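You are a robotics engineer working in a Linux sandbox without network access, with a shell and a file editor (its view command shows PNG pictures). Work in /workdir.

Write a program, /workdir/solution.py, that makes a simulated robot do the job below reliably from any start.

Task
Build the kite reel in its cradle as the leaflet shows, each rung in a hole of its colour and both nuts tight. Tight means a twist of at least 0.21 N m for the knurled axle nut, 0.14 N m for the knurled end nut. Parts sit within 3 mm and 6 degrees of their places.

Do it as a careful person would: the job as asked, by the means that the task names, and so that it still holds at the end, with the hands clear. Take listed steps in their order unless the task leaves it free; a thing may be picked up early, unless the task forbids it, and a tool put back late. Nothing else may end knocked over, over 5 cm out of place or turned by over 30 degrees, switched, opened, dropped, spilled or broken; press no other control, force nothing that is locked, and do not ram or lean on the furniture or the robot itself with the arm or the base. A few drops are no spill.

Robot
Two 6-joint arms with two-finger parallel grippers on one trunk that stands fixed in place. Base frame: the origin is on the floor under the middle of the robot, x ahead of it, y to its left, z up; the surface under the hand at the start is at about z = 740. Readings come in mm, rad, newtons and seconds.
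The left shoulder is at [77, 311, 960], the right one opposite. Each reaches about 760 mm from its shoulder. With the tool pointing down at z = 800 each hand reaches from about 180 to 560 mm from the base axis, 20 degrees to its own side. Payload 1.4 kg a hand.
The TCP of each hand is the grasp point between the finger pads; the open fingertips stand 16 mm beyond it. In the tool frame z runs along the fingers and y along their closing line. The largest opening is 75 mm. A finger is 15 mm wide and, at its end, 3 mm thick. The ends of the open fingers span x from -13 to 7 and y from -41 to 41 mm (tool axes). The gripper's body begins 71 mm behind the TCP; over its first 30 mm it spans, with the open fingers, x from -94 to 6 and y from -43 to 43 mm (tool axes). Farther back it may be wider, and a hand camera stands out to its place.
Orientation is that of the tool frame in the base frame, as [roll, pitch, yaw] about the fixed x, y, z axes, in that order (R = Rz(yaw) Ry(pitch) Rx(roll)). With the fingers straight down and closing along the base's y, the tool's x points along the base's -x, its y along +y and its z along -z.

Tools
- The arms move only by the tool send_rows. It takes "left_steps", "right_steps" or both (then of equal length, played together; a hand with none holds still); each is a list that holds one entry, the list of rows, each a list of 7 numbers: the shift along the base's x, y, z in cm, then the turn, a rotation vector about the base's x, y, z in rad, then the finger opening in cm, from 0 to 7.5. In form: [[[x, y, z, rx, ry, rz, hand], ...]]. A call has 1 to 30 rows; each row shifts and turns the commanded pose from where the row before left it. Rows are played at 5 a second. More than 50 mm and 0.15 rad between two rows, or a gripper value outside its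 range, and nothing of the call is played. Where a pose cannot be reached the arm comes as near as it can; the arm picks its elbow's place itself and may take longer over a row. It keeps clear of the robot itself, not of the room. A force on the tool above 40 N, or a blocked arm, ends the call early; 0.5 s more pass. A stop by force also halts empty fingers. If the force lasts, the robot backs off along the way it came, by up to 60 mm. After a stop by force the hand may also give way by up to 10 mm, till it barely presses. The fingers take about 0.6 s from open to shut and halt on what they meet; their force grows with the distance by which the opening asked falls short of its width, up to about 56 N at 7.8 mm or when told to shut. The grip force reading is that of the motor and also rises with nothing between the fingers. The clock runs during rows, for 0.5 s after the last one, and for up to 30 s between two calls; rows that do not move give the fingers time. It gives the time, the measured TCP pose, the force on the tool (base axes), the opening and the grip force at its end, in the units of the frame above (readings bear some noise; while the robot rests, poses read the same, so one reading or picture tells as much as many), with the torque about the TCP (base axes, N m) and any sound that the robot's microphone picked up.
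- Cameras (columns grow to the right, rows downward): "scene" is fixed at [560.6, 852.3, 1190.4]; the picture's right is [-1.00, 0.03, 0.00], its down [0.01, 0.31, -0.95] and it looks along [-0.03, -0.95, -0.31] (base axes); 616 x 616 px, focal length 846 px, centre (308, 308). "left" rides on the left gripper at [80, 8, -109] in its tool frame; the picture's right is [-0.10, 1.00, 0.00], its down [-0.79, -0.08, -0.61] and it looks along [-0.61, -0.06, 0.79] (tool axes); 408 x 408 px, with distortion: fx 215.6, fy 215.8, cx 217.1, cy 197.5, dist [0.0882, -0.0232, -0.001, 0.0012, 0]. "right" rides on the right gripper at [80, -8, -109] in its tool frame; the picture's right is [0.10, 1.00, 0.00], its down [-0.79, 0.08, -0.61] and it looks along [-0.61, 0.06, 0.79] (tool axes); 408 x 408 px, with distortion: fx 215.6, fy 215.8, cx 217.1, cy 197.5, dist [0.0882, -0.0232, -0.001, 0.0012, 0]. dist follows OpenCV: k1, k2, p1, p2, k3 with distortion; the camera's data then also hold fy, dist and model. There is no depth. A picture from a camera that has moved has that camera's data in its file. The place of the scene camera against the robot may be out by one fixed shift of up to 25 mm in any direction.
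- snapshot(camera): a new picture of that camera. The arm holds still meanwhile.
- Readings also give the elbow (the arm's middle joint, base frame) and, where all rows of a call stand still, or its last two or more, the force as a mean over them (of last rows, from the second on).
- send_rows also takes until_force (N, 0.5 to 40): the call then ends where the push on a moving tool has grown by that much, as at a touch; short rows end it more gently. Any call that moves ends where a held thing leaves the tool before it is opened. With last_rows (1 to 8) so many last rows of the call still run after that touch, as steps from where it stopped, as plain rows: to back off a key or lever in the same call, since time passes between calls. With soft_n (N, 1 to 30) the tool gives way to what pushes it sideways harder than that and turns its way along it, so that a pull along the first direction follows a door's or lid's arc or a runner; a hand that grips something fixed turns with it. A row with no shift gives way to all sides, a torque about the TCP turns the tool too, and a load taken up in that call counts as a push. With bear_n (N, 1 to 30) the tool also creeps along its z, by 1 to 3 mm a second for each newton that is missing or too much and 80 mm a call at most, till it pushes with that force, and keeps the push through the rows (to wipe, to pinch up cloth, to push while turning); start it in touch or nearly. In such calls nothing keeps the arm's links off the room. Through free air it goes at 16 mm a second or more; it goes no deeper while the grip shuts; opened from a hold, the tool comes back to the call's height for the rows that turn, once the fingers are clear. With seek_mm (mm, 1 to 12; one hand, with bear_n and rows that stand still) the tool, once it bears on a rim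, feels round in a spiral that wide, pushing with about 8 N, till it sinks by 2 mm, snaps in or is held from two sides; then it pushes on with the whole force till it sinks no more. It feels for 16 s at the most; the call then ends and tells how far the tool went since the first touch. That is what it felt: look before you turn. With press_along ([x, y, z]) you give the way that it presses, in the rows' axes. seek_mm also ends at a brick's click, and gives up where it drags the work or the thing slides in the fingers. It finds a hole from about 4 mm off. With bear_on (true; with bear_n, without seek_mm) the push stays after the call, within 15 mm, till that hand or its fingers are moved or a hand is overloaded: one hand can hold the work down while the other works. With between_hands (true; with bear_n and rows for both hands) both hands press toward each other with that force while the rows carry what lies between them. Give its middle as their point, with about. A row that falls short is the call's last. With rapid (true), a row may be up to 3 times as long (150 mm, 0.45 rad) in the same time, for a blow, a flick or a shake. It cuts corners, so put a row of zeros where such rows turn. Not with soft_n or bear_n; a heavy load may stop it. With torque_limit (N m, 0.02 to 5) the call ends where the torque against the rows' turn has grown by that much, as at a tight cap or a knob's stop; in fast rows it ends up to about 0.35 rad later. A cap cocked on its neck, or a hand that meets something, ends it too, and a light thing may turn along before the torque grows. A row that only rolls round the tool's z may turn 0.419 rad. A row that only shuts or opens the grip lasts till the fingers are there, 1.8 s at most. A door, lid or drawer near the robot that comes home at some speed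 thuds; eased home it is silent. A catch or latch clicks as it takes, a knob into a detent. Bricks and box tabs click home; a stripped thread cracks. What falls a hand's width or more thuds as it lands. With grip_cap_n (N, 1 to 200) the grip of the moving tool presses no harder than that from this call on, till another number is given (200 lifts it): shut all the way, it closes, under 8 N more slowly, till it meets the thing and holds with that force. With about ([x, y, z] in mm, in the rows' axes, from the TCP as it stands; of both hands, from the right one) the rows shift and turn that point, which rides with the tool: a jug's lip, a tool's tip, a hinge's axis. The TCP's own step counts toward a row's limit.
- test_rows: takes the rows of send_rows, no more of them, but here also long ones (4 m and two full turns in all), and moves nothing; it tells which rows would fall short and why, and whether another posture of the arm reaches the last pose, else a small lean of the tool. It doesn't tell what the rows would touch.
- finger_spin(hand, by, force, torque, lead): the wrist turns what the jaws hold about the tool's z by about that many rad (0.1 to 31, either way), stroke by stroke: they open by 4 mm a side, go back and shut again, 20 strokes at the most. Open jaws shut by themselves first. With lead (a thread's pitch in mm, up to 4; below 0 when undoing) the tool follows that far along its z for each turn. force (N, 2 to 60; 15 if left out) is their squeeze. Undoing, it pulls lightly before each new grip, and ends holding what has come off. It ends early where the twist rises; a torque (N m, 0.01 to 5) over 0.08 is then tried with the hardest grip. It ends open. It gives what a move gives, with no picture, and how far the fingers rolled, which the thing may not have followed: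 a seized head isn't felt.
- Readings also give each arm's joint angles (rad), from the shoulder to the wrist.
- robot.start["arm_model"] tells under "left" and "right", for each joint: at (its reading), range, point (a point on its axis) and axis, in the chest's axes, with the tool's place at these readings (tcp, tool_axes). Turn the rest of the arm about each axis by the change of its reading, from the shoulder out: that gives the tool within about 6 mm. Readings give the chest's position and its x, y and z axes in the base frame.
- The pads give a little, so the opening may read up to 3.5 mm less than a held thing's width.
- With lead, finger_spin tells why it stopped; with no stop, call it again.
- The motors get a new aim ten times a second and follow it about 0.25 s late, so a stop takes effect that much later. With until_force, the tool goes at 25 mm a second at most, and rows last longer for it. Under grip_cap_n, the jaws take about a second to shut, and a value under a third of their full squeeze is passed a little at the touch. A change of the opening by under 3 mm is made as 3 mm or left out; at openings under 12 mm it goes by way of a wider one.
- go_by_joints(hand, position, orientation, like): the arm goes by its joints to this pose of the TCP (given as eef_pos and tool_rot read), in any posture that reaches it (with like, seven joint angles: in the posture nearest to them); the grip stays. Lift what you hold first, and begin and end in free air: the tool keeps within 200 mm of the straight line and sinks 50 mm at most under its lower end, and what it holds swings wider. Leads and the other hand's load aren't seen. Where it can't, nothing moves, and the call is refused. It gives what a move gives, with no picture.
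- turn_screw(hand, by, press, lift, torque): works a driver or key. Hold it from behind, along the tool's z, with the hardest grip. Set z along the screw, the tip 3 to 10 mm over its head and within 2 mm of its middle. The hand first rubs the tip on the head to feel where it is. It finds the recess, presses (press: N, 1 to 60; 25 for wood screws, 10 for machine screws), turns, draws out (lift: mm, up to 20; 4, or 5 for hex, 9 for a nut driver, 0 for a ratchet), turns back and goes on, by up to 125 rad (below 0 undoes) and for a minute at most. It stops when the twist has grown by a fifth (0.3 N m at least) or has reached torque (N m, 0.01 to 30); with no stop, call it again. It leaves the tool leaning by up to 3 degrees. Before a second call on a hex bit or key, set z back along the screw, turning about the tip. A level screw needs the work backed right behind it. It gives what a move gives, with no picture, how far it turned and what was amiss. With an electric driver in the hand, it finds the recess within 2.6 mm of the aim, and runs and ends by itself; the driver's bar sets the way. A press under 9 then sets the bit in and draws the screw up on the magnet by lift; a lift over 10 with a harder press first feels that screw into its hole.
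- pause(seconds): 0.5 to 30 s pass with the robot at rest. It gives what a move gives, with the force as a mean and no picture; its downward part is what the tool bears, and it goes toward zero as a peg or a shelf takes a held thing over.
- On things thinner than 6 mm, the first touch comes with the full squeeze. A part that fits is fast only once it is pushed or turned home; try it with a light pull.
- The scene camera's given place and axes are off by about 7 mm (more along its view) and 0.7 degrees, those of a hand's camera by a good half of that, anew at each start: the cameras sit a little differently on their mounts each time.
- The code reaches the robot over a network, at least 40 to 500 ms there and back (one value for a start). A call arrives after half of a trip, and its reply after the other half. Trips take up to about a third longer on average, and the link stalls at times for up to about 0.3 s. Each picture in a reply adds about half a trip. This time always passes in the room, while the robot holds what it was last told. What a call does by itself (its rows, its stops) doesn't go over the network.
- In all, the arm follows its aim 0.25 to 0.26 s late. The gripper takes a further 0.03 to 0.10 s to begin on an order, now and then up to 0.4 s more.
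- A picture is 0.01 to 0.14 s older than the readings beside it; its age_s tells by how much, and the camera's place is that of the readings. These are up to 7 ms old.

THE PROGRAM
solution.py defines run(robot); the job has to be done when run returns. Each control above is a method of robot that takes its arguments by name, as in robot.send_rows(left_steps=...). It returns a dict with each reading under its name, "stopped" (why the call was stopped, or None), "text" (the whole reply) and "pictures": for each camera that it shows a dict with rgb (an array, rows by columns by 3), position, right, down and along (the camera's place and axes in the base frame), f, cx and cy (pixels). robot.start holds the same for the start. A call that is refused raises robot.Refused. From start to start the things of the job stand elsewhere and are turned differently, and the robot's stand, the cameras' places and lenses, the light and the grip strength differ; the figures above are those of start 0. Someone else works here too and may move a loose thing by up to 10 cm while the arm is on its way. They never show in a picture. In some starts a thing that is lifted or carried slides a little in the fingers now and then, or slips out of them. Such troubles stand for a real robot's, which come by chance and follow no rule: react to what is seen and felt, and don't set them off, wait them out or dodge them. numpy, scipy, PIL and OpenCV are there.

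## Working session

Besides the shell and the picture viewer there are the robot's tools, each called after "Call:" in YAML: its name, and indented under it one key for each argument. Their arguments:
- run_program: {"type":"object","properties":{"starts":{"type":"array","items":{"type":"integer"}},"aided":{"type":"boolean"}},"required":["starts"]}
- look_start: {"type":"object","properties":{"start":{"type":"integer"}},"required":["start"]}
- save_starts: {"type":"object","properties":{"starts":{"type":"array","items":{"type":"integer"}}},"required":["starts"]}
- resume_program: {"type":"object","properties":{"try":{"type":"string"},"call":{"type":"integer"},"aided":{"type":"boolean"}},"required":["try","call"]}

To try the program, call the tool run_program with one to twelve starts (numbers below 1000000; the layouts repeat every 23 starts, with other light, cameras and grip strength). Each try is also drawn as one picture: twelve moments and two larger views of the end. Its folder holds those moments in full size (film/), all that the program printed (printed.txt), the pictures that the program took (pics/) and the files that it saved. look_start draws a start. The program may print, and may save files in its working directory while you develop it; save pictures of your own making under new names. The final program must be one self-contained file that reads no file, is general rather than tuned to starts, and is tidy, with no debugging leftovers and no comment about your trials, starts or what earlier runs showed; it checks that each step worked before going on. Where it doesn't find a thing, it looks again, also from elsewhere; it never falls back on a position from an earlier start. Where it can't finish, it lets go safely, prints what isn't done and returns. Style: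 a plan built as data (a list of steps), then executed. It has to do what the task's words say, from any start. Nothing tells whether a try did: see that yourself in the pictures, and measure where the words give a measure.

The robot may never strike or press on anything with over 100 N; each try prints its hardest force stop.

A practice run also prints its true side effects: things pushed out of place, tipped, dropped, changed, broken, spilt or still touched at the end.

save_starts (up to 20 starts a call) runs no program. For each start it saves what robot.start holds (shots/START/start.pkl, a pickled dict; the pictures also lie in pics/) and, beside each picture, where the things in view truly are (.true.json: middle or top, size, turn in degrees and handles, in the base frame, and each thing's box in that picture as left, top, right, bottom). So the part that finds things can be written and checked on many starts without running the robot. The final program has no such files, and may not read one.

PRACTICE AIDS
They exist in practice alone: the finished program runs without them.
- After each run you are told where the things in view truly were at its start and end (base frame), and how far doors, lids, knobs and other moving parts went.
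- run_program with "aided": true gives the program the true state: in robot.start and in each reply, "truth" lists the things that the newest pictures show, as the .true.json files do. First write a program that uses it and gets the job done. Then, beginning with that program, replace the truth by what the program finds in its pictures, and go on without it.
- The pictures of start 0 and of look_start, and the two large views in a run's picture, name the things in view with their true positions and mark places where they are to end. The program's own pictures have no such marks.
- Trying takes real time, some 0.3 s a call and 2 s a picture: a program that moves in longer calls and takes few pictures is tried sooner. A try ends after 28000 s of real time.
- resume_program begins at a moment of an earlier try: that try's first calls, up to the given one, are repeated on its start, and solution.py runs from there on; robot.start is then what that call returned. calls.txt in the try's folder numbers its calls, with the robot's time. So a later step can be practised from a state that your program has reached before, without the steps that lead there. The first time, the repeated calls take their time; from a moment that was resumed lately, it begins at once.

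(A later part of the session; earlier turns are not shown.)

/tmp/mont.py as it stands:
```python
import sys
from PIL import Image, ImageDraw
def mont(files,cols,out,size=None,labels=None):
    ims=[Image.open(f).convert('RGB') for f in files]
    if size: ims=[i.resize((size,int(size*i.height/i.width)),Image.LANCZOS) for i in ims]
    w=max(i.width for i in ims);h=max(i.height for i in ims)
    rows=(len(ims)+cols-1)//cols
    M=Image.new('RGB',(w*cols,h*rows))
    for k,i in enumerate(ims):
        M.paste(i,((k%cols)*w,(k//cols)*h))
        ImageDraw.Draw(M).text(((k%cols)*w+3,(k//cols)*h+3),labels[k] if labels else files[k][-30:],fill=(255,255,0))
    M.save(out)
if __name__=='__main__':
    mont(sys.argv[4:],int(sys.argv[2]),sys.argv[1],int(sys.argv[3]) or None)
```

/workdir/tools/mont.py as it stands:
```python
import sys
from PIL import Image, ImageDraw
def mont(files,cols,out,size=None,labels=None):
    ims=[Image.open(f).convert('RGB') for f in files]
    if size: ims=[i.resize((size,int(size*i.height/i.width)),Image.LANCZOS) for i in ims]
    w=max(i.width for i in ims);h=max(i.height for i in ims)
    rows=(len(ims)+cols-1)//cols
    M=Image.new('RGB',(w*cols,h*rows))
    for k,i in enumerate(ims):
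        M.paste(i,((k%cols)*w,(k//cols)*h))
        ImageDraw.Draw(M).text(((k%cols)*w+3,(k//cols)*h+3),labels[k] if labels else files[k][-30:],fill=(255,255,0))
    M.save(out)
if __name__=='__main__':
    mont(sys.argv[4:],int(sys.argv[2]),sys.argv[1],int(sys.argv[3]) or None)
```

View /tmp/a.png

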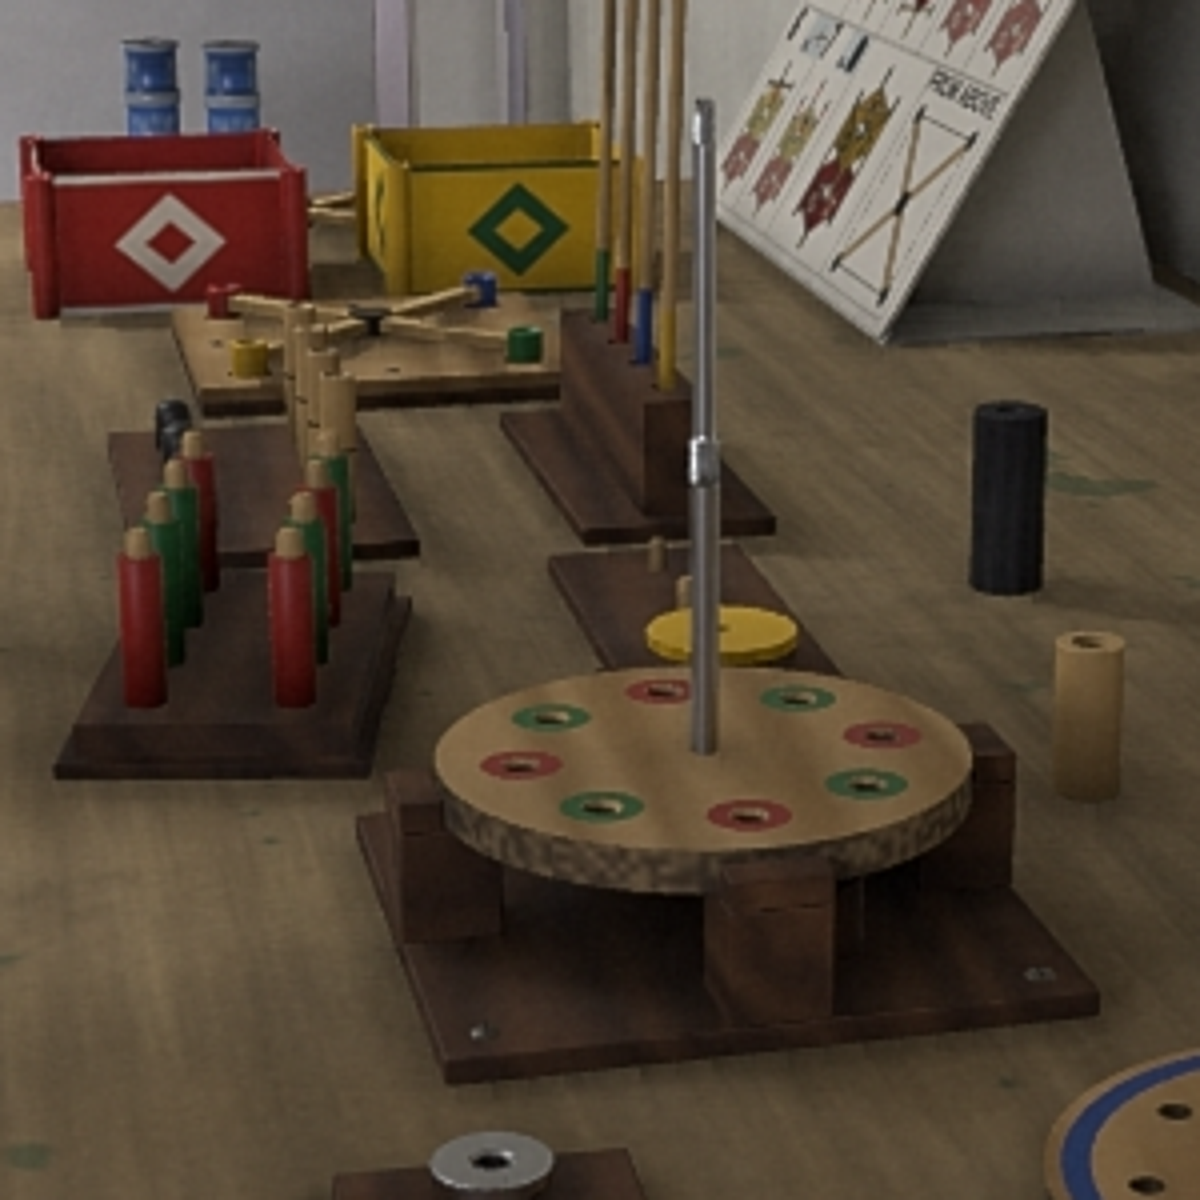

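View /tmp/b.png

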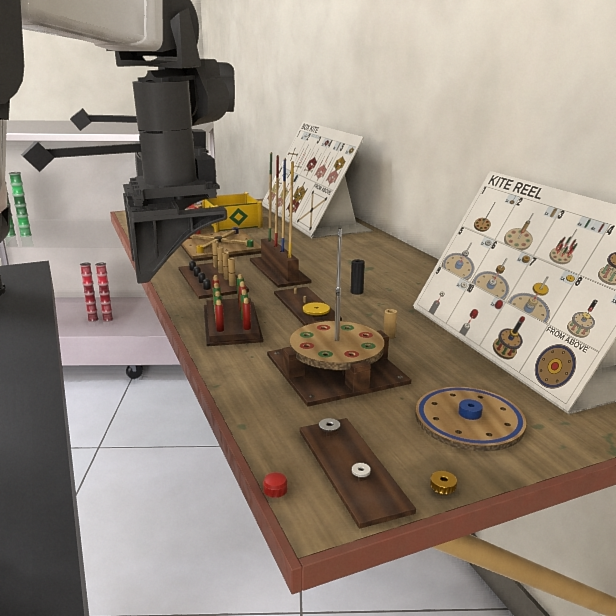

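```bash
mkdir -p /workdir/dev && cd /workdir && cat > dev/kin.py <<'E'
import numpy as np
from scipy.spatial.transform import Rotation as Rot

SIDE = {"left": -1.0, "right": 1.0}
JOINT_LO = np.array([-2.583, -1.535, 0.0, 0.035, -1.535, 0.035, -2.059])
JOINT_HI = np.array([3.019, 2.059, 0.0, 3.054, 1.535, 3.106, 2.059])
UPPER, FORE, FORE_BEND, WRIST = 264.0, 252.3, 0.2400, 73.9
TCP_OFF = np.array([44.0, 0.0, 166.4])

def rx(a):
    c, s = np.cos(a), np.sin(a); return np.array([[1, 0, 0], [0, c, -s], [0, s, c]])
def ry(a):
    c, s = np.cos(a), np.sin(a); return np.array([[c, 0, s], [0, 1, 0], [-s, 0, c]])
def rz(a):
    c, s = np.cos(a), np.sin(a); return np.array([[c, -s, 0], [s, c, 0], [0, 0, 1]])
def base(hand):
    return np.array([60.0, -300.0 * SIDE[hand], 960.0])
def fk(hand, q):
    s = SIDE[hand]
    H = rz(s * q[0])
    up = np.array([0, 0, 1.0])
    p = base(hand) + H @ (np.array([20.0, 0, 0]) + UPPER * ry(q[1]) @ up + FORE * ry(q[1] + q[3] - FORE_BEND) @ up + WRIST * ry(q[1] + q[3] + q[4]) @ up)
    R = H @ ry(q[1] + q[3] + q[4]) @ rx(s * (q[5] - np.pi / 2)) @ rz(s * q[6])
    return p + R @ TCP_OFF, R
def ik(hand, p, R):
    """returns q, slack (mm of spare reach)"""
    s = SIDE[hand]
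    w = p - R @ TCP_OFF - base(hand)
    psi = np.arctan2(w[1], w[0])
    L = rz(-psi) @ R
    phi = np.arctan2(L[0, 2], L[2, 2]) % (2 * np.pi)
    b = -np.arcsin(np.clip(L[1, 2], -1, 1))
    c = np.arctan2(L[1, 0], L[1, 1])
    r = np.hypot(w[0], w[1]) - 20 - WRIST * np.sin(phi)
    z = w[2] - WRIST * np.cos(phi)
    d = np.hypot(r, z)
    bend = np.arccos(np.clip((d * d - UPPER**2 - FORE**2) / (2 * UPPER * FORE), -1, 1))
    j2 = np.arctan2(r, z) - np.arctan2(FORE * np.sin(bend), UPPER + FORE * np.cos(bend))
    j4 = bend + FORE_BEND
    return np.array([s * psi, j2, 0, j4, phi - j2 - j4, np.pi / 2 + s * b, s * c]), UPPER + FORE - d
def grip_rot(heading, tilt, roll=0.0):
    """fingers point down, leaning by tilt toward heading"""
    return rz(heading) @ ry(np.pi - tilt) @ rz(roll)
def margin(hand, p, R):
    q, sl = ik(hand, p, R)
    m = np.minimum(q - JOINT_LO, JOINT_HI - q); m[2] = 9
    return m.min(), sl
E
cd dev; python3 - <<'E'
import pickle,numpy as np
from kin import *
for s in range(0,6):
    d=pickle.load(open(f'/workdir/shots/{s}/start.pkl','rb'))
    for h in ['left','right']:
        q=np.array(d[h+'_joint angles']);p,R=fk(h,q);Rr=Rot.from_euler('xyz',d[h+'_tool_rot']).as_matrix()
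        print(s,h,(p-d[h+'_eef_pos']).round(1),Rot.from_matrix(R@Rr.T).as_rotvec().round(4),(ik(h,np.array(d[h+'_eef_pos']),Rr)[0]-q).round(3))
print('max r by tilt,z')
for z in (750,790,840,880,920,1000,1060):
    o=[]
    for a in range(0,91,10):
        ok=[r for r in range(150,800,2) if (lambda m:m[0]>0.02 and m[1]>2)(margin('right',np.array([60+r,-300,z]),grip_rot(0,np.radians(a))))]
        o.append('%d:%s'%(a,(min(ok),max(ok)) if ok else None))
    print(z,*o)
E
```

```text
0 left [-0.4 -0.3 -0.4] [-0.0004  0.0013 -0.0016] [-0.001  0.001  0.    -0.003  0.001 -0.     0.001]
0 right [-0.3  0.2  0.1] [-0.0004 -0.0009 -0.0004] [-0.002  0.001  0.    -0.    -0.    -0.001 -0.002]
1 left [ 0.   0.2 -0.1] [-0.0004  0.0005  0.0006] [ 0.001 -0.001  0.     0.    -0.     0.     0.001]
1 right [ 0.2 -0.1  0.3] [-0.0004 -0.0017 -0.0006] [ 0.     0.001  0.     0.001 -0.    -0.001 -0.001]
2 left [ 0.5 -0.1  0.2] [-0.0005 -0.0007  0.0006] [ 0.001 -0.001  0.     0.002 -0.     0.     0.   ]
2 right [0.4 0.2 0. ] [-0.     -0.0012  0.0014] [-0.001 -0.001  0.     0.002  0.    -0.001  0.001]
3 left [-0.1 -0.1 -0.2] [ 0.0006  0.0001 -0.0004] [-0.001  0.     0.    -0.001  0.    -0.001 -0.   ]
3 right [-0.3  0.3 -0. ] [-0.0004  0.0004  0.0004] [-0.001 -0.001  0.     0.001 -0.001  0.    -0.001]
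4 left [ 0.   0.3 -0. ] [ 0.0006 -0.0001 -0.0004] [ 0.001  0.     0.    -0.     0.    -0.001  0.001]
4 right [-0.4  0.1 -0.2] [ 0.0013  0.001  -0.0004] [ 0.001  0.     0.    -0.001 -0.     0.001  0.   ]
5 left [ 0.3 -0.1 -0. ] [-0.0007 -0.0003 -0.0006] [-0.001 -0.001  0.     0.001 -0.     0.001 -0.   ]
5 right [ 0.1 -0.   0. ] [ 0.0005  0.0009 -0.0006] [ 0.001 -0.     0.     0.    -0.     0.001  0.   ]
max r by tilt,z
750 0:(150, 488) 10:(150, 530) 20:(150, 574) 30:(190, 614) 40:(232, 654) 50:(264, 688) 60:(330, 716) 70:(424, 736) 80:(512, 746) 90:(588, 746)
790 0:(150, 484) 10:(150, 526) 20:(150, 570) 30:(170, 612) 40:(222, 652) 50:(264, 688) 60:(296, 720) 70:(384, 742) 80:(486, 756) 90:(572, 758)
840 0:(150, 476) 10:(150, 516) 20:(150, 560) 30:(150, 604) 40:(150, 646) 50:(236, 684) 60:(288, 718) 70:(322, 744) 80:(434, 762) 90:(540, 768)
880 0:(150, 462) 10:(150, 504) 20:(150, 548) 30:(150, 592) 40:(150, 636) 50:(150, 678) 60:(252, 714) 70:(310, 742) 80:(346, 762) 90:(500, 772)
920 0:(150, 438) 10:(150, 490) 20:(150, 534) 30:(150, 578) 40:(150, 624) 50:(150, 668) 60:(174, 706) 70:(266, 738) 80:(328, 760) 90:(432, 774)
1000 0:(150, 346) 10:(150, 430) 20:(150, 490) 30:(150, 538) 40:(150, 588) 50:(150, 636) 60:(150, 680) 70:(172, 718) 80:(214, 746) 90:(294, 766)
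1060 0:None 10:(190, 320) 20:(150, 434) 30:(150, 496) 40:(150, 548) 50:(150, 600) 60:(150, 650) 70:(150, 692) 80:(172, 728) 90:(214, 754)
```

```bash
cd /workdir && cat > dev/exp_common.py <<'E'
import pickle, time
class Bot:
    def __init__(s, robot):
        s.r = robot; s.last = robot.start; s.log = []
        s.cmd = {h: s.pose(h) for h in SIDE}
        s.gap = {h: s.last[h+'_finger_gap'] for h in SIDE}
    def pose(s, h):
        return np.array(s.last[h+'_eef_pos'], float), Rot.from_euler('xyz', s.last[h+'_tool_rot']).as_matrix()
    def note(s, rep, tag=''):
        d = dict(s.last); d.update(rep); s.last = d
        s.log.append((tag, {k: v for k, v in rep.items()}))
    def move(s, h, p, R, gap=None, step=35., astep=0.12, hold=0, verbose=True, **kw):
        p0, R0 = s.cmd[h]
        p = np.array(p, float)
        if gap is not None: s.gap[h] = gap
        rv = Rot.from_matrix(R @ R0.T).as_rotvec()
        n = max(1, int(np.ceil(max(np.linalg.norm(p - p0) / step, np.linalg.norm(rv) / astep))))
        rows = [list((p - p0) / n / 10) + list(rv / n) + [s.gap[h] / 10]] * n + [[0]*6 + [s.gap[h]/10]] * hold
        for i in range(0, len(rows), 30):
            rep = s.r.send_rows(**{h + '_steps': [[[float(x) for x in r] for r in rows[i:i+30]]]}, **kw)
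            s.note(rep, 'move')
        s.cmd[h] = (p, R)
        pm, Rm = s.pose(h)
        if verbose: print(h, 't', rep['clock'], 'to', p.round(1), 'err', (pm - p).round(1), np.degrees(Rot.from_matrix(Rm @ R.T).as_rotvec()).round(2), 'F', rep[h+'_force'], 'M', rep[h+'_moment'], 'gap', rep[h+'_finger_gap'], rep[h+'_finger_force'], rep['stopped'], list(rep.get('pictures', {})))
        return rep
    def snap(s, cam, tag=''):
        rep = s.r.snapshot(camera=cam); s.note(rep, 'snap ' + cam + ' ' + tag); return rep
    def save(s):
        pickle.dump(s.log, open('log.pkl', 'wb'))
def aim(h, cam_pos, target):
    cam_pos=np.array(cam_pos,float); d=np.array(target,float)-cam_pos
    head=np.arctan2(d[1],d[0]); el=np.arctan2(-d[2],np.hypot(d[0],d[1]))
    R=grip_rot(head,np.radians(52.4)-el)
    return cam_pos-R@np.array([80,-8*SIDE[h],-109.]),R
E
cat > dev/e1.py <<'E'
def run(robot):
    b = Bot(robot)
    print(robot.start.keys())
    r = b.move('right', [330, -120, 1000], grip_rot(0.5, 0.3))
    print(r['text']); print(r.keys())
    r = b.snap('right'); print(r['text']); print(r.keys())
    for i in range(2):
        b.move('right', *b.cmd['right'], hold=2)
    for z in (1000, 940, 900):
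        b.move('right', [440, -60, z], grip_rot(0.56, 0.3)); b.snap('right')
    b.move('right', [520, -10, 880], grip_rot(0.56, 0.5)); b.snap('right')
    b.move('right', [540, 5, 880], grip_rot(0.56, 0.87)); b.snap('right')
    b.move('right', [540, 5, 970], grip_rot(0.56, 0.87)); b.snap('right'); b.snap('scene')
    b.move('right', [540, 5, 970], grip_rot(0.56, 0.87), gap=0, hold=4); b.snap('right')
    b.move('right', [400, -120, 970], grip_rot(0.5, 0.3), gap=75)
    b.move('right', [520, -190, 900], grip_rot(0.25, 0.3)); b.snap('right')
    b.move('right', [620, -170, 820], grip_rot(0.25, 0.7)); b.snap('right')
    b.move('right', [470, -170, 900], grip_rot(0.25, 0.));  b.snap('right')
    b.move('right', [477, -215, 810], grip_rot(0.25, 0.));  b.snap('right')
    b.move('left', [400, 300, 950], grip_rot(0., 0.1));  b.snap('left')
    b.move('left', [400, 300, 860], grip_rot(0., 0.3));  b.snap('left')
    b.move('left', [550, 250, 880], grip_rot(0., 0.5));  b.snap('left')
    b.move('left', [700, 150, 920], grip_rot(-0.3, 1.2));  b.snap('left'); b.snap('scene')
    b.save()
E
cat dev/kin.py dev/exp_common.py dev/e1.py > solution.py
```

```text
(no output)
```

Call:
run_program:
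  starts: [7]
  aided: true

```text
start 7: the program crashed; ended at 0 s after 1 calls; force stops 0; side effects: none; picture: runs/003_start7/film.png
truly, at the start (base frame, mm): red rung middle [454.0, 353.0, 782.0], turned -102.0 degrees; green rung middle [445.0, 312.0, 782.0], turned -102.0 degrees; red rung middle [427.0, 230.0, 782.0], turned -102.0 degrees; green rung middle [483.0, 261.0, 782.0], turned -102.0 degrees; red rung middle [492.0, 302.0, 782.0], turned -102.0 degrees; green rung middle [436.0, 271.0, 782.0], turned -102.0 degrees; red rung middle [474.0, 220.0, 782.0], turned -102.0 degrees; green rung middle [501.0, 343.0, 782.0], turned -102.0 degrees; top cheek middle [681.0, -154.0, 752.0], turned -98.0 degrees; hub tube middle [712.0, 125.0, 765.0], turned 72.0 degrees; steel washer middle [481.0, -115.0, 757.0], turned -93.0 degrees; finger guard middle [625.0, 255.0, 757.0], turned -91.0 degrees; rubber sleeve middle [758.0, 342.0, 775.0], turned -146.0 degrees; nylon washer middle [477.0, -215.0, 757.0], turned -93.0 degrees; knurled axle nut middle [561.0, -264.0, 747.0], turned -16.0 degrees; knurled end nut middle [377.0, -191.0, 749.0], turned 109.0 degrees
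truly, at the end (base frame, mm): red rung middle [454.0, 353.0, 782.0], turned -102.0 degrees; green rung middle [445.0, 312.0, 782.0], turned -102.0 degrees; red rung middle [427.0, 230.0, 782.0], turned -102.0 degrees; green rung middle [483.0, 261.0, 782.0], turned -102.0 degrees; red rung middle [492.0, 302.0, 782.0], turned -102.0 degrees; green rung middle [436.0, 271.0, 782.0], turned -102.0 degrees; red rung middle [474.0, 220.0, 782.0], turned -102.0 degrees; green rung middle [501.0, 343.0, 782.0], turned -102.0 degrees; top cheek middle [681.0, -154.0, 752.0], turned -98.0 degrees; hub tube middle [712.0, 125.0, 765.0], turned 72.0 degrees; steel washer middle [481.0, -115.0, 757.0], turned -93.0 degrees; finger guard middle [625.0, 255.0, 757.0], turned -91.0 degrees; rubber sleeve middle [758.0, 342.0, 775.0], turned -146.0 degrees; nylon washer middle [477.0, -215.0, 757.0], turned -93.0 degrees; knurled axle nut middle [561.0, -264.0, 747.0], turned -16.0 degrees; knurled end nut middle [377.0, -191.0, 749.0], turned 109.0 degrees
dict_keys(['stopped', 'text', 'clock', 'left_eef_pos', 'left_tool_rot', 'left_force', 'left_moment', 'left_finger_gap', 'left_finger_force', 'left_joint angles', 'left_elbow', 'right_eef_pos', 'right_tool_rot', 'right_force', 'right_moment', 'right_finger_gap', 'right_finger_force', 'right_joint angles', 'right_elbow', 'chest position', 'chest axes', 'truth', 'pictures', 'arm_model'])
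Traceback (most recent call last):
  File "solution.py", line 85, in run
    r = b.move('right', [330, -120, 1000], grip_rot(0.5, 0.3))
  File "solution.py", line 67, in move
    rep = s.r.send_rows(**{h + '_steps': [[[float(x) for x in r] for r in rows[i:i+30]]]}, **kw)
Refused: 7.51 is not a number from 0 to 7.5
```

```bash
cd /workdir && sed -i "s/s.gap = {h: s.last\[h+'_finger_gap'\] for h in SIDE}/s.gap = {h: min(75., s.last[h+'_finger_gap']) for h in SIDE}/" dev/exp_common.py && cat dev/kin.py dev/exp_common.py dev/e1.py > solution.py
```

```text
(no output)
```

Call:
run_program:
  starts: [7]
  aided: true

```text
start 7: the program ran to its end; ended at 44 s after 37 calls; force stops 0; side effects: none; picture: runs/004_start7/film.png
truly, at the start (base frame, mm): red rung middle [454.0, 353.0, 782.0], turned -102.0 degrees; green rung middle [445.0, 312.0, 782.0], turned -102.0 degrees; red rung middle [427.0, 230.0, 782.0], turned -102.0 degrees; green rung middle [483.0, 261.0, 782.0], turned -102.0 degrees; red rung middle [492.0, 302.0, 782.0], turned -102.0 degrees; green rung middle [436.0, 271.0, 782.0], turned -102.0 degrees; red rung middle [474.0, 220.0, 782.0], turned -102.0 degrees; green rung middle [501.0, 343.0, 782.0], turned -102.0 degrees; top cheek middle [681.0, -154.0, 752.0], turned -98.0 degrees; hub tube middle [712.0, 125.0, 765.0], turned 72.0 degrees; steel washer middle [481.0, -115.0, 757.0], turned -93.0 degrees; finger guard middle [625.0, 255.0, 757.0], turned -91.0 degrees; rubber sleeve middle [758.0, 342.0, 775.0], turned -146.0 degrees; nylon washer middle [477.0, -215.0, 757.0], turned -93.0 degrees; knurled axle nut middle [561.0, -264.0, 747.0], turned -16.0 degrees; knurled end nut middle [377.0, -191.0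, 749.0], turned 109.0 degrees
truly, at the end (base frame, mm): red rung middle [454.0, 353.0, 782.0], turned -102.0 degrees; green rung middle [445.0, 312.0, 782.0], turned -102.0 degrees; red rung middle [427.0, 230.0, 782.0], turned -102.0 degrees; green rung middle [483.0, 261.0, 782.0], turned -102.0 degrees; red rung middle [492.0, 302.0, 782.0], turned -102.0 degrees; green rung middle [436.0, 271.0, 782.0], turned -102.0 degrees; red rung middle [474.0, 220.0, 782.0], turned -102.0 degrees; green rung middle [501.0, 343.0, 782.0], turned -102.0 degrees; top cheek middle [681.0, -154.0, 752.0], turned -98.0 degrees; hub tube middle [712.0, 125.0, 765.0], turned 72.0 degrees; steel washer middle [481.0, -115.0, 757.0], turned -93.0 degrees; rubber sleeve middle [758.0, 342.0, 775.0], turned -146.0 degrees; nylon washer middle [477.0, -215.0, 757.0], turned -93.0 degrees; knurled axle nut middle [561.0, -264.0, 747.0], turned -16.0 degrees; knurled end nut middle [377.0, -191.0, 749.0], turned 109.0 degrees; nut board middle [478.0, -190.0, 747.0], turned -93.0 degrees
 'text', 'taken', 'truth', 'pictures'])
right t 3.8 to [ 330. -120. 1000.] err [-0.3 -0.4  0.1] [-0.4  -0.02 -0.13] F [1.2, 0.5, 0.8] M [-0.01, 0.02, 0.02] gap 75.1 0.0 None []
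right t 5.2 to [ 330. -120. 1000.] err [-0.3 -0.4  0.1] [-0.4  -0.02 -0.13] F [1.1, 0.2, 1.0] M [0.0, -0.02, -0.04] gap 75.1 0.1 None []
right t 6.9 to [ 440.  -60. 1000.] err [-0.1 -0.6  0. ] [-0.11 -0.2   0.03] F [-3.7, -1.0, -1.7] M [0.0, -0.02, -0.02] gap 75.1 0.1 None []
right t 8.9 to [440. -60. 940.] err [0.9 0.2 0. ] [-0.17 -0.1   0.09] F [2.6, 0.9, 1.8] M [0.01, 0.05, -0.01] gap 75.1 0.1 None []
right t 10.7 to [440. -60. 900.] err [-0.4 -0.2  1.4] [-0.04 -0.3   0.03] F [-0.8, -1.0, 1.7] M [-0.02, 0.01, -0.04] gap 75.1 0.1 None []
right t 12.7 to [520. -10. 880.] err [-0.3 -1.2  1. ] [-0.21  0.   -0.18] F [-4.6, -2.1, -0.7] M [-0.02, 0.02, 0.03] gap 75.1 0.1 None []
right t 14.9 to [540.   5. 880.] err [-0.3 -0.8 -1. ] [-0.1   0.14 -0.21] F [3.2, 2.0, -0.2] M [-0.07, 0.0, 0.01] gap 75.1 0.1 None []
right t 17.0 to [540.   5. 970.] err [ 0.3 -0.1 -1.2] [-0.08  0.02 -0.15] F [-0.2, 0.3, -1.4] M [0.01, -0.01, -0.05] gap 75.1 0.0 None []
right t 20.5 to [540.   5. 970.] err [ 0.3  0.2 -0.8] [-0.08  0.02 -0.04] F [-0.6, -0.3, 0.9] M [-0.02, 0.02, -0.03] gap 0.0 37.2 None []
right t 23.1 to [ 400. -120.  970.] err [1.  1.5 0.1] [-0.02 -0.01 -0.2 ] F [0.4, 0.8, 0.5] M [0.0, -0.06, 0.0] gap 75.1 0.0 None []
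right t 25.0 to [ 520. -190.  900.] err [-1.1  0.4 -0.4] [0.04 0.19 0.12] F [-3.0, -0.9, -0.5] M [-0.02, 0.0, -0.02] gap 75.1 0.1 None []
right t 27.2 to [ 620. -170.  820.] err [-0.5  1.2 -0.8] [-0.18  0.07 -0.04] F [-3.4, -0.6, 1.1] M [-0.05, 0.0, -0.03] gap 75.1 0.1 None []
right t 29.8 to [ 470. -170.  900.] err [-0.1  1.  -1.5] [-0.17 -0.16 -0.02] F [-2.9, -1.1, -0.2] M [0.03, 0.0, 0.02] gap 75.1 0.0 None []
right t 31.8 to [ 477. -215.  810.] err [-1.3 -0.2 -0.1] [-0.13 -0.33 -0.31] F [0.2, -0.8, 1.6] M [-0.03, 0.01, -0.01] gap 75.1 0.1 None []
left t 35.0 to [400. 300. 950.] err [ 1.2 -1.8 -0.6] [-0.32 -0.11 -0.12] F [-2.5, 1.1, -2.0] M [0.0, 0.02, -0.04] gap 75.1 0.1 None []
left t 37.0 to [400. 300. 860.] err [-0.3 -2.9 -0.3] [-0.2   0.06 -0.04] F [0.5, -0.7, 0.7] M [0.0, 0.04, 0.05] gap 75.1 0.0 None []
left t 39.4 to [550. 250. 880.] err [2.8 1.3 1.4] [ 0.13 -0.34 -0.08] F [-4.9, 0.6, -1.1] M [-0.01, -0.01, -0.02] gap 75.1 0.1 None []
left t 42.3 to [700. 150. 920.] err [ 0.  -1.1 -0.6] [-0.29  0.15  0.28] F [-4.0, 1.8, 0.8] M [0.01, -0.02, 0.05] gap 75.1 0.1 None []
```

```bash
cd /workdir; ls runs/004_start7 runs/004_start7/pics | head -70; head -50 runs/004_start7/printed.txt | cut -c1-300; head -5 runs/004_start7/calls.txt | cut -c1-200; python3 tools/mont.py /tmp/a.png 4 0 runs/004_start7/pics/*right.png runs/004_start7/pics/*left.png
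```

```text
runs/004_start7:
calls.txt
film
film.png
log.pkl
pics
printed.txt
solution.py

runs/004_start7/pics:
000_left.json
000_left.png
000_right.json
000_right.png
000_scene.json
000_scene.png
002_right.json
002_right.png
007_right.json
007_right.png
009_right.json
009_right.png
012_right.json
012_right.png
014_right.json
014_right.png
016_right.json
016_right.png
019_right.json
019_right.png
020_scene.json
020_scene.png
022_right.json
022_right.png
026_right.json
026_right.png
028_right.json
028_right.png
031_right.json
031_right.png
033_right.json
033_right.png
036_left.json
036_left.png
038_left.json
038_left.png
040_left.json
040_left.png
043_left.json
043_left.png
044_scene.json
044_scene.png
dict_keys(['stopped', 'text', 'clock', 'left_eef_pos', 'left_tool_rot', 'left_force', 'left_moment', 'left_finger_gap', 'left_finger_force', 'left_joint angles', 'left_elbow', 'right_eef_pos', 'right_tool_rot', 'right_force', 'right_moment', 'right_finger_gap', 'right_finger_force', 'right_joint ang
right t 1.8 to [ 330. -120. 1000.] err [-0.3 -0.3  0.2] [-0.3  -0.1  -0.18] F [2.2, 1.3, 0.5] M [-0.02, -0.03, -0.02] gap 75.1 0.0 None []
clock: 1.8
left_eef_pos: [205.7, 513.9, 997.3]
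left_tool_rot: [3.135, -0.002, 3.142]
left_force: [-0.4, -0.7, 0.5]
left_moment: [-0.01, -0.02, -0.03]
left_finger_gap: 75.1
left_finger_force: 0.0
left_joint angles: [-0.841, 0.049, 0.0, 1.707, 1.381, 1.578, -0.841]
left_elbow: [82.0, 324.1, 1223.9]
right_eef_pos: [329.7, -120.3, 1000.2]
right_tool_rot: [-3.136, 0.299, -2.643]
right_force: [2.2, 1.3, 0.5]
right_moment: [-0.02, -0.03, -0.02]
right_finger_gap: 75.1
right_finger_force: 0.0
right_joint angles: [0.593, 0.093, 0.0, 1.639, 1.115, 1.604, 0.089]
right_elbow: [96.9, -274.9, 1222.9]
right joints allow a turn about the tool's z of: [2.094, -2.269]
chest position: [0.2, -0.2, 960.2]
chest axes: [[1.0, 0.0, 0.0], [0.0, 1.0, 0.0], [0.0, 0.0, 1.0]]
dict_keys(['stopped', 'text', 'clock', 'left_eef_pos', 'left_tool_rot', 'left_force', 'left_moment', 'left_finger_gap', 'left_finger_force', 'left_joint angles', 'left_elbow', 'right_eef_pos', 'right_tool_rot', 'right_force', 'right_moment', 'right_finger_gap', 'right_finger_force', 'right_joint ang
taken
dict_keys(['stopped', 'text', 'taken', 'truth', 'pictures'])
right t 3.8 to [ 330. -120. 1000.] err [-0.3 -0.4  0.1] [-0.4  -0.02 -0.13] F [1.2, 0.5, 0.8] M [-0.01, 0.02, 0.02] gap 75.1 0.0 None []
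right t 5.2 to [ 330. -120. 1000.] err [-0.3 -0.4  0.1] [-0.4  -0.02 -0.13] F [1.1, 0.2, 1.0] M [0.0, -0.02, -0.04] gap 75.1 0.1 None []
right t 6.9 to [ 440.  -60. 1000.] err [-0.1 -0.6  0. ] [-0.11 -0.2   0.03] F [-3.7, -1.0, -1.7] M [0.0, -0.02, -0.02] gap 75.1 0.1 None []
right t 8.9 to [440. -60. 940.] err [0.9 0.2 0. ] [-0.17 -0.1   0.09] F [2.6, 0.9, 1.8] M [0.01, 0.05, -0.01] gap 75.1 0.1 None []
right t 10.7 to [440. -60. 900.] err [-0.4 -0.2  1.4] [-0.04 -0.3   0.03] F [-0.8, -1.0, 1.7] M [-0.02, 0.01, -0.04] gap 75.1 0.1 None []
right t 12.7 to [520. -10. 880.] err [-0.3 -1.2  1. ] [-0.21  0.   -0.18] F [-4.6, -2.1, -0.7] M [-0.02, 0.02, 0.03] gap 75.1 0.1 None []
right t 14.9 to [540.   5. 880.] err [-0.3 -0.8 -1. ] [-0.1   0.14 -0.21] F [3.2, 2.0, -0.2] M [-0.07, 0.0, 0.01] gap 75.1 0.1 None []
right t 17.0 to [540.   5. 970.] err [ 0.3 -0.1 -1.2] [-0.08  0.02 -0.15] F [-0.2, 0.3, -1.4] M [0.01, -0.01, -0.05] gap 75.1 0.0 None []
right t 20.5 to [540.   5. 970.] err [ 0.3  0.2 -0.8] [-0.08  0.02 -0.04] F [-0.6, -0.3, 0.9] M [-0.02, 0.02, -0.03] gap 0.0 37.2 None []
right t 23.1 to [ 400. -120.  970.] err [1.  1.5 0.1] [-0.02 -0.01 -0.2 ] F [0.4, 0.8, 0.5] M [0.0, -0.06, 0.0] gap 75.1 0.0 None []
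right t 25.0 to [ 520. -190.  900.] err [-1.1  0.4 -0.4] [0.04 0.19 0.12] F [-3.0, -0.9, -0.5] M [-0.02, 0.0, -0.02] gap 75.1 0.1 None []
right t 27.2 to [ 620. -170.  820.] err [-0.5  1.2 -0.8] [-0.18  0.07 -0.04] F [-3.4, -0.6, 1.1] M [-0.05, 0.0, -0.03] gap 75.1 0.1 None []
right t 29.8 to [ 470. -170.  900.] err [-0.1  1.  -1.5] [-0.17 -0.16 -0.02] F [-2.9, -1.1, -0.2] M [0.03, 0.0, 0.02] gap 75.1 0.0 None []
right t 31.8 to [ 477. -215.  810.] err [-1.3 -0.2 -0.1] [-0.13 -0.33 -0.31] F [0.2, -0.8, 1.6] M [-0.03, 0.01, -0.01] gap 75.1 0.1 None []
left t 35.0 to [400. 300. 950.] err [ 1.2 -1.8 -0.6] [-0.32 -0.11 -0.12] F [-2.5, 1.1, -2.0] M [0.0, 0.02, -0.04] gap 75.1 0.1 None []
left t 37.0 to [400. 300. 860.] err [-0.3 -2.9 -0.3] [-0.2   0.06 -0.04] F [0.5, -0.7, 0.7] M [0.0, 0.04, 0.05] gap 75.1 0.0 None []
left t 39.4 to [550. 250. 880.] err [2.8 1.3 1.4] [ 0.13 -0.34 -0.08] F [-4.9, 0.6, -1.1] M [-0.01, -0.01, -0.02] gap 75.1 0.1 None []
left t 42.3 to [700. 150. 920.] err [ 0.  -1.1 -0.6] [-0.29  0.15  0.28] F [-4.0, 1.8, 0.8] M [0.01, -0.02, 0.05] gap 75.1 0.1 None []
1 1.8 s send_rows
2 2.1 s snapshot
3 3.8 s send_rows
4 5.2 s send_rows
5 6.9 s send_rows
```

View /tmp/a.png

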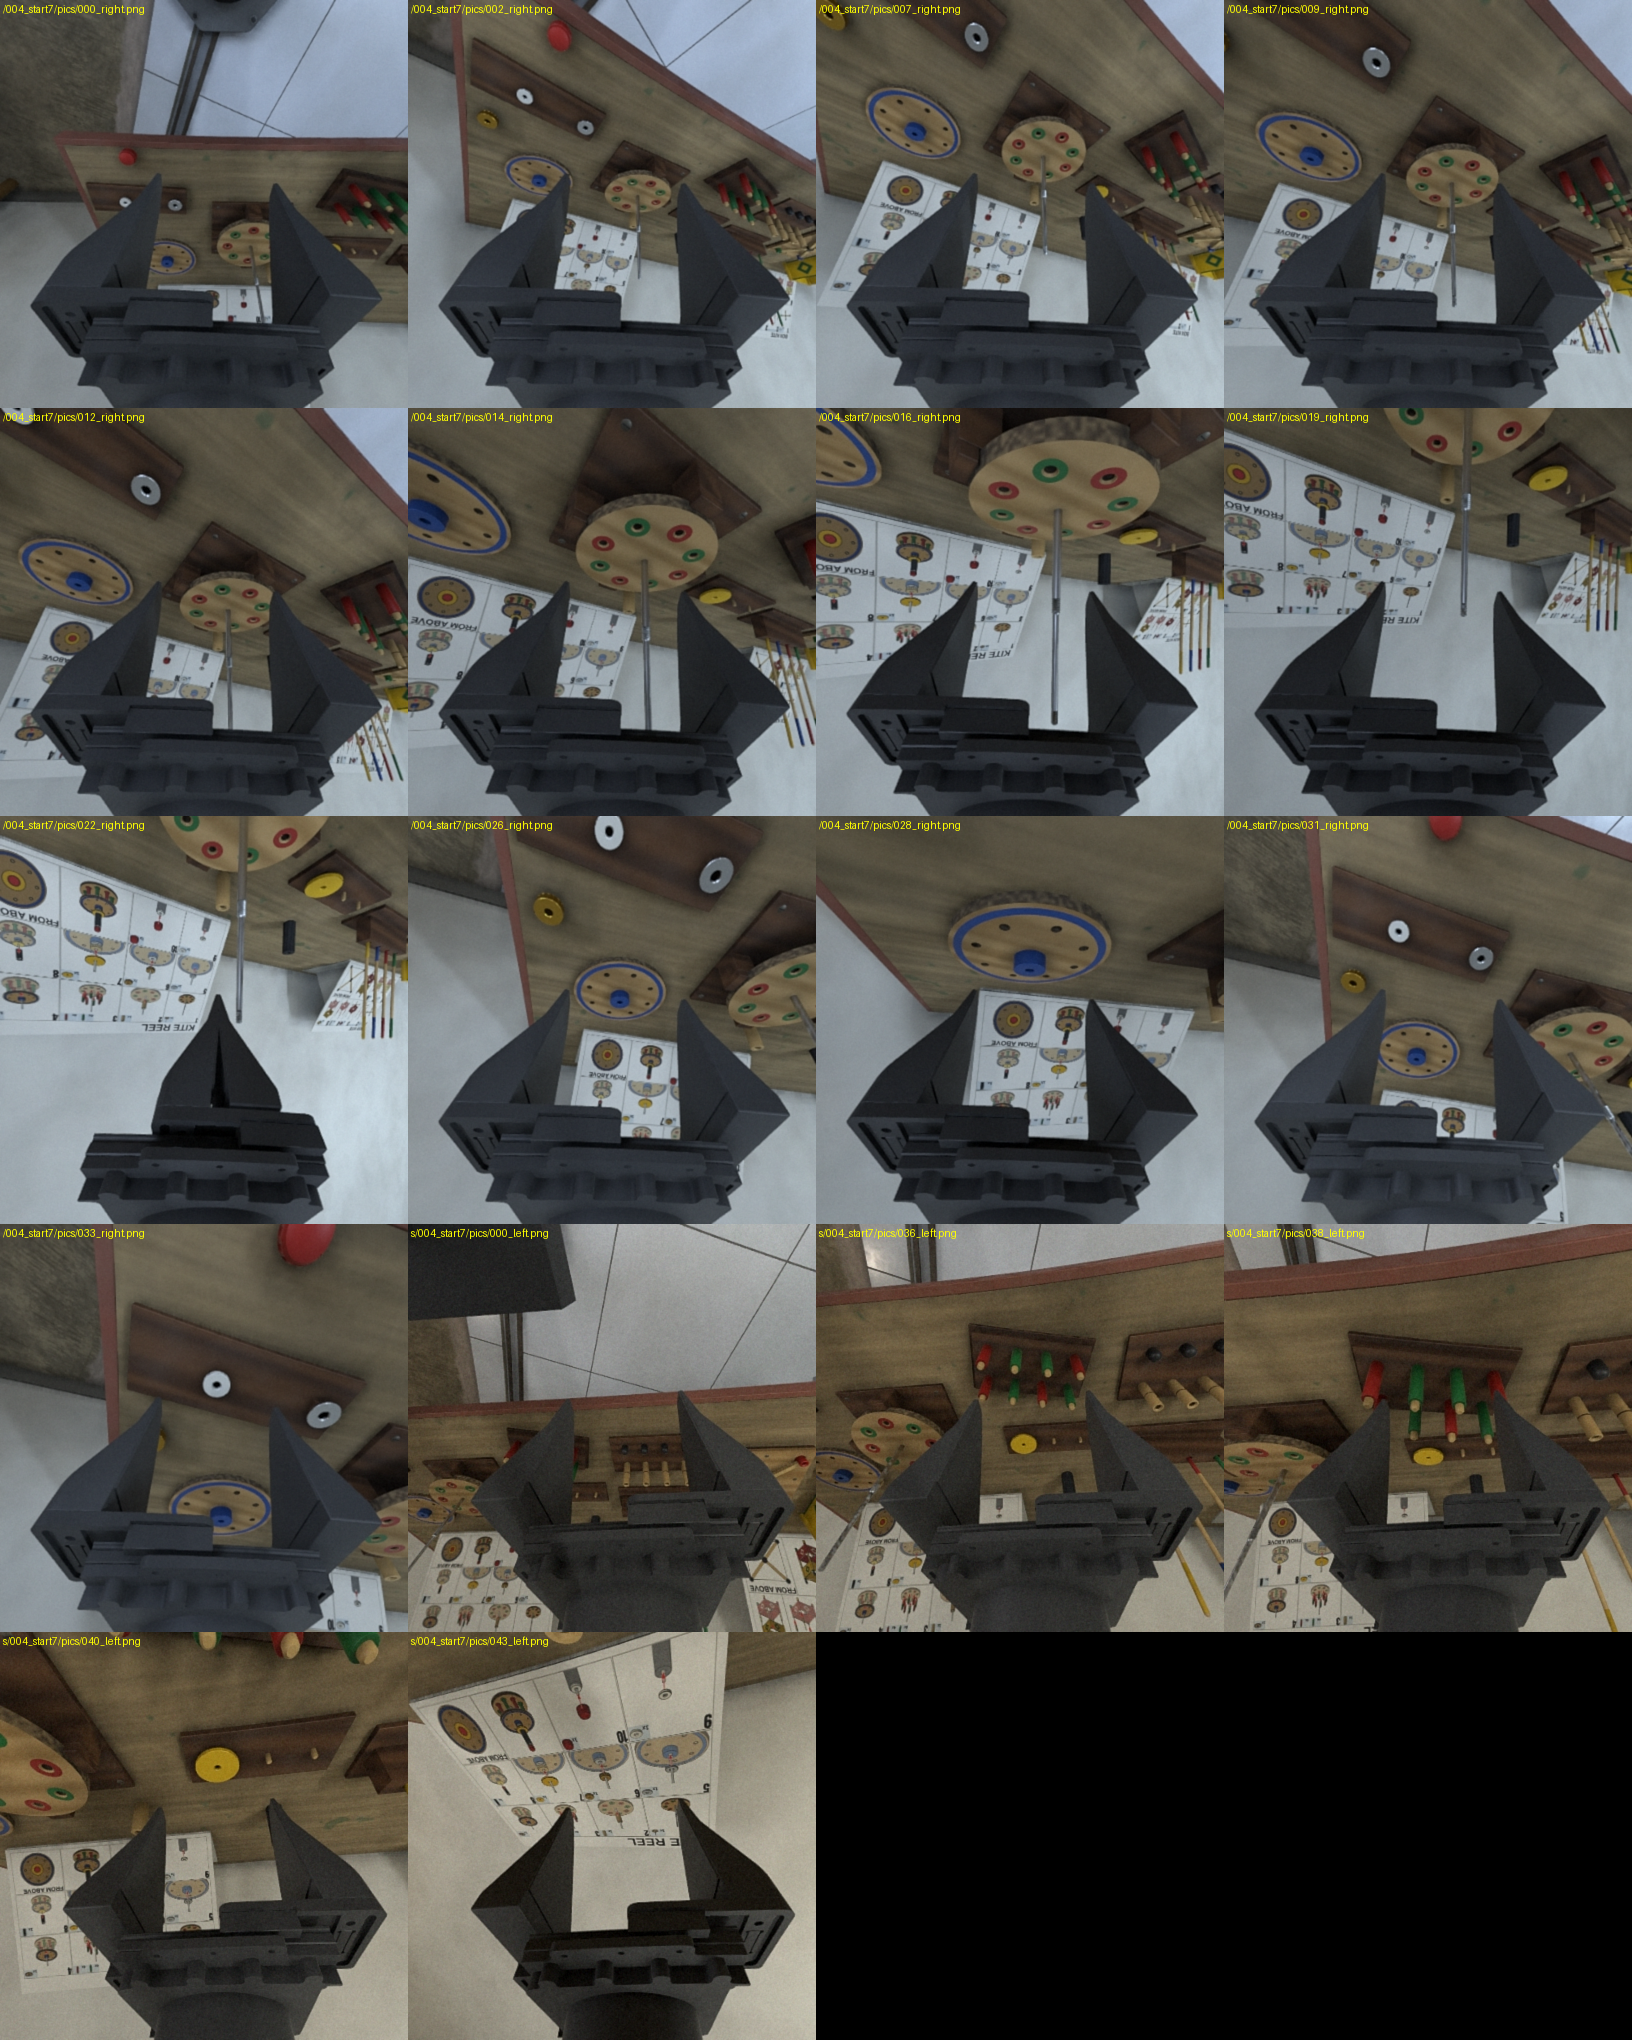

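```bash
cd /workdir; cat > dev/cam.py <<'E'
import cv2
class View:
    """one picture with its camera"""
    def __init__(s, pic):
        s.rgb = np.asarray(pic["rgb"])
        s.p = np.array(pic["position"], float)
        u, _, vt = np.linalg.svd(np.array([pic["right"], pic["down"], pic["along"]], float).T)
        s.R = u @ vt
        s.K = np.array([[pic["f"], 0, pic["cx"]], [0, pic.get("fy", pic["f"]), pic["cy"]], [0, 0, 1.0]])
        s.dist = np.array(pic.get("dist", np.zeros(5)), float)
    def proj_cam(s, X):
        z = np.maximum(X[..., 2], 1e-3)
        x, y = X[..., 0] / z, X[..., 1] / z
        k1, k2, p1, p2, k3 = s.dist
        r2 = np.minimum(x * x + y * y, 2.6)
        g = 1 + r2 * (k1 + r2 * (k2 + r2 * k3))
        return np.stack([s.K[0, 0] * (x * g + 2 * p1 * x * y + p2 * (r2 + 2 * x * x)) + s.K[0, 2],
                         s.K[1, 1] * (y * g + p1 * (r2 + 2 * y * y) + 2 * p2 * x * y) + s.K[1, 2]], -1)
    def proj(s, X):
        return s.proj_cam((np.asarray(X, float) - s.p) @ s.R)
    def ray(s, uv):
        uv = np.asarray(uv, float)
        n = cv2.undistortPointsIter(uv.reshape(-1, 1, 2), s.K, s.dist, None, None, (3, 30, 1e-6)).reshape(uv.shape)
        d = np.concatenate([n, np.ones(n.shape[:-1] + (1,))], -1) @ s.R.T
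        return d / np.linalg.norm(d, axis=-1, keepdims=True)
    def on_plane(s, uv, z):
        d = s.ray(uv)
        return s.p + d * ((z - s.p[2]) / d[..., 2:3])
E
cat > dev/lib.py <<'E'
exec(open('/workdir/dev/kin.py').read()); exec(open('/workdir/dev/cam.py').read())
import pickle
from scipy.optimize import least_squares
def cylbox(v,t):
    a=np.linspace(0,2*np.pi,48);c=np.array(t['centre']);r=t['size'][0]/2
    P=np.concatenate([np.stack([c[0]+r*np.cos(a),c[1]+r*np.sin(a),0*a+z],1) for z in t['foot_top_z']])
    u=v.proj(P);return np.r_[u.min(0),u.max(0)]
E
python3 - <<'E'
exec(open('/workdir/dev/lib.py').read())
L=pickle.load(open('/workdir/runs/004_start7/log.pkl','rb'))
print(L[1][1]['truth'].keys() if isinstance(L[1][1]['truth'],dict) else L[1][1]['truth'][:2])
for tag,r in L:
    if 'snap' in tag:
        for c,p in r['pictures'].items():
            v=View(p);T=r['truth']
            print(tag,len(T),[(t['name'][:8],(np.array(t['box'])-cylbox(v,t)).round(0).tolist()) for t in T[:3] if 'box' in t])
E
python3 -c "
from PIL import Image
a=Image.open('runs/004_start7/pics/016_right.png').rotate(180).resize((1224,1224),Image.BICUBIC)
a.save('/tmp/a.png')"
```

```text
[{'name': 'red rung', 'centre': [454.0, 353.0, 782.0], 'size': [14.0, 14.0, 67.0], 'yaw': -102.0, 'tilt': 0, 'foot_top_z': [748.0, 815.0]}, {'name': 'green rung', 'centre': [445.0, 312.0, 782.0], 'size': [14.0, 14.0, 67.0], 'yaw': -102.0, 'tilt': 0, 'foot_top_z': [748.0, 815.0]}]
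snap right  16 []
snap right  16 []
snap right  16 []
snap right  16 []
snap right  16 []
snap right  16 []
snap right  16 []
snap scene  16 []
snap right  16 []
snap right  16 []
snap right  16 []
snap right  16 []
snap right  16 []
snap left  16 []
snap left  16 []
snap left  16 []
snap left  16 []
snap scene  16 []
```

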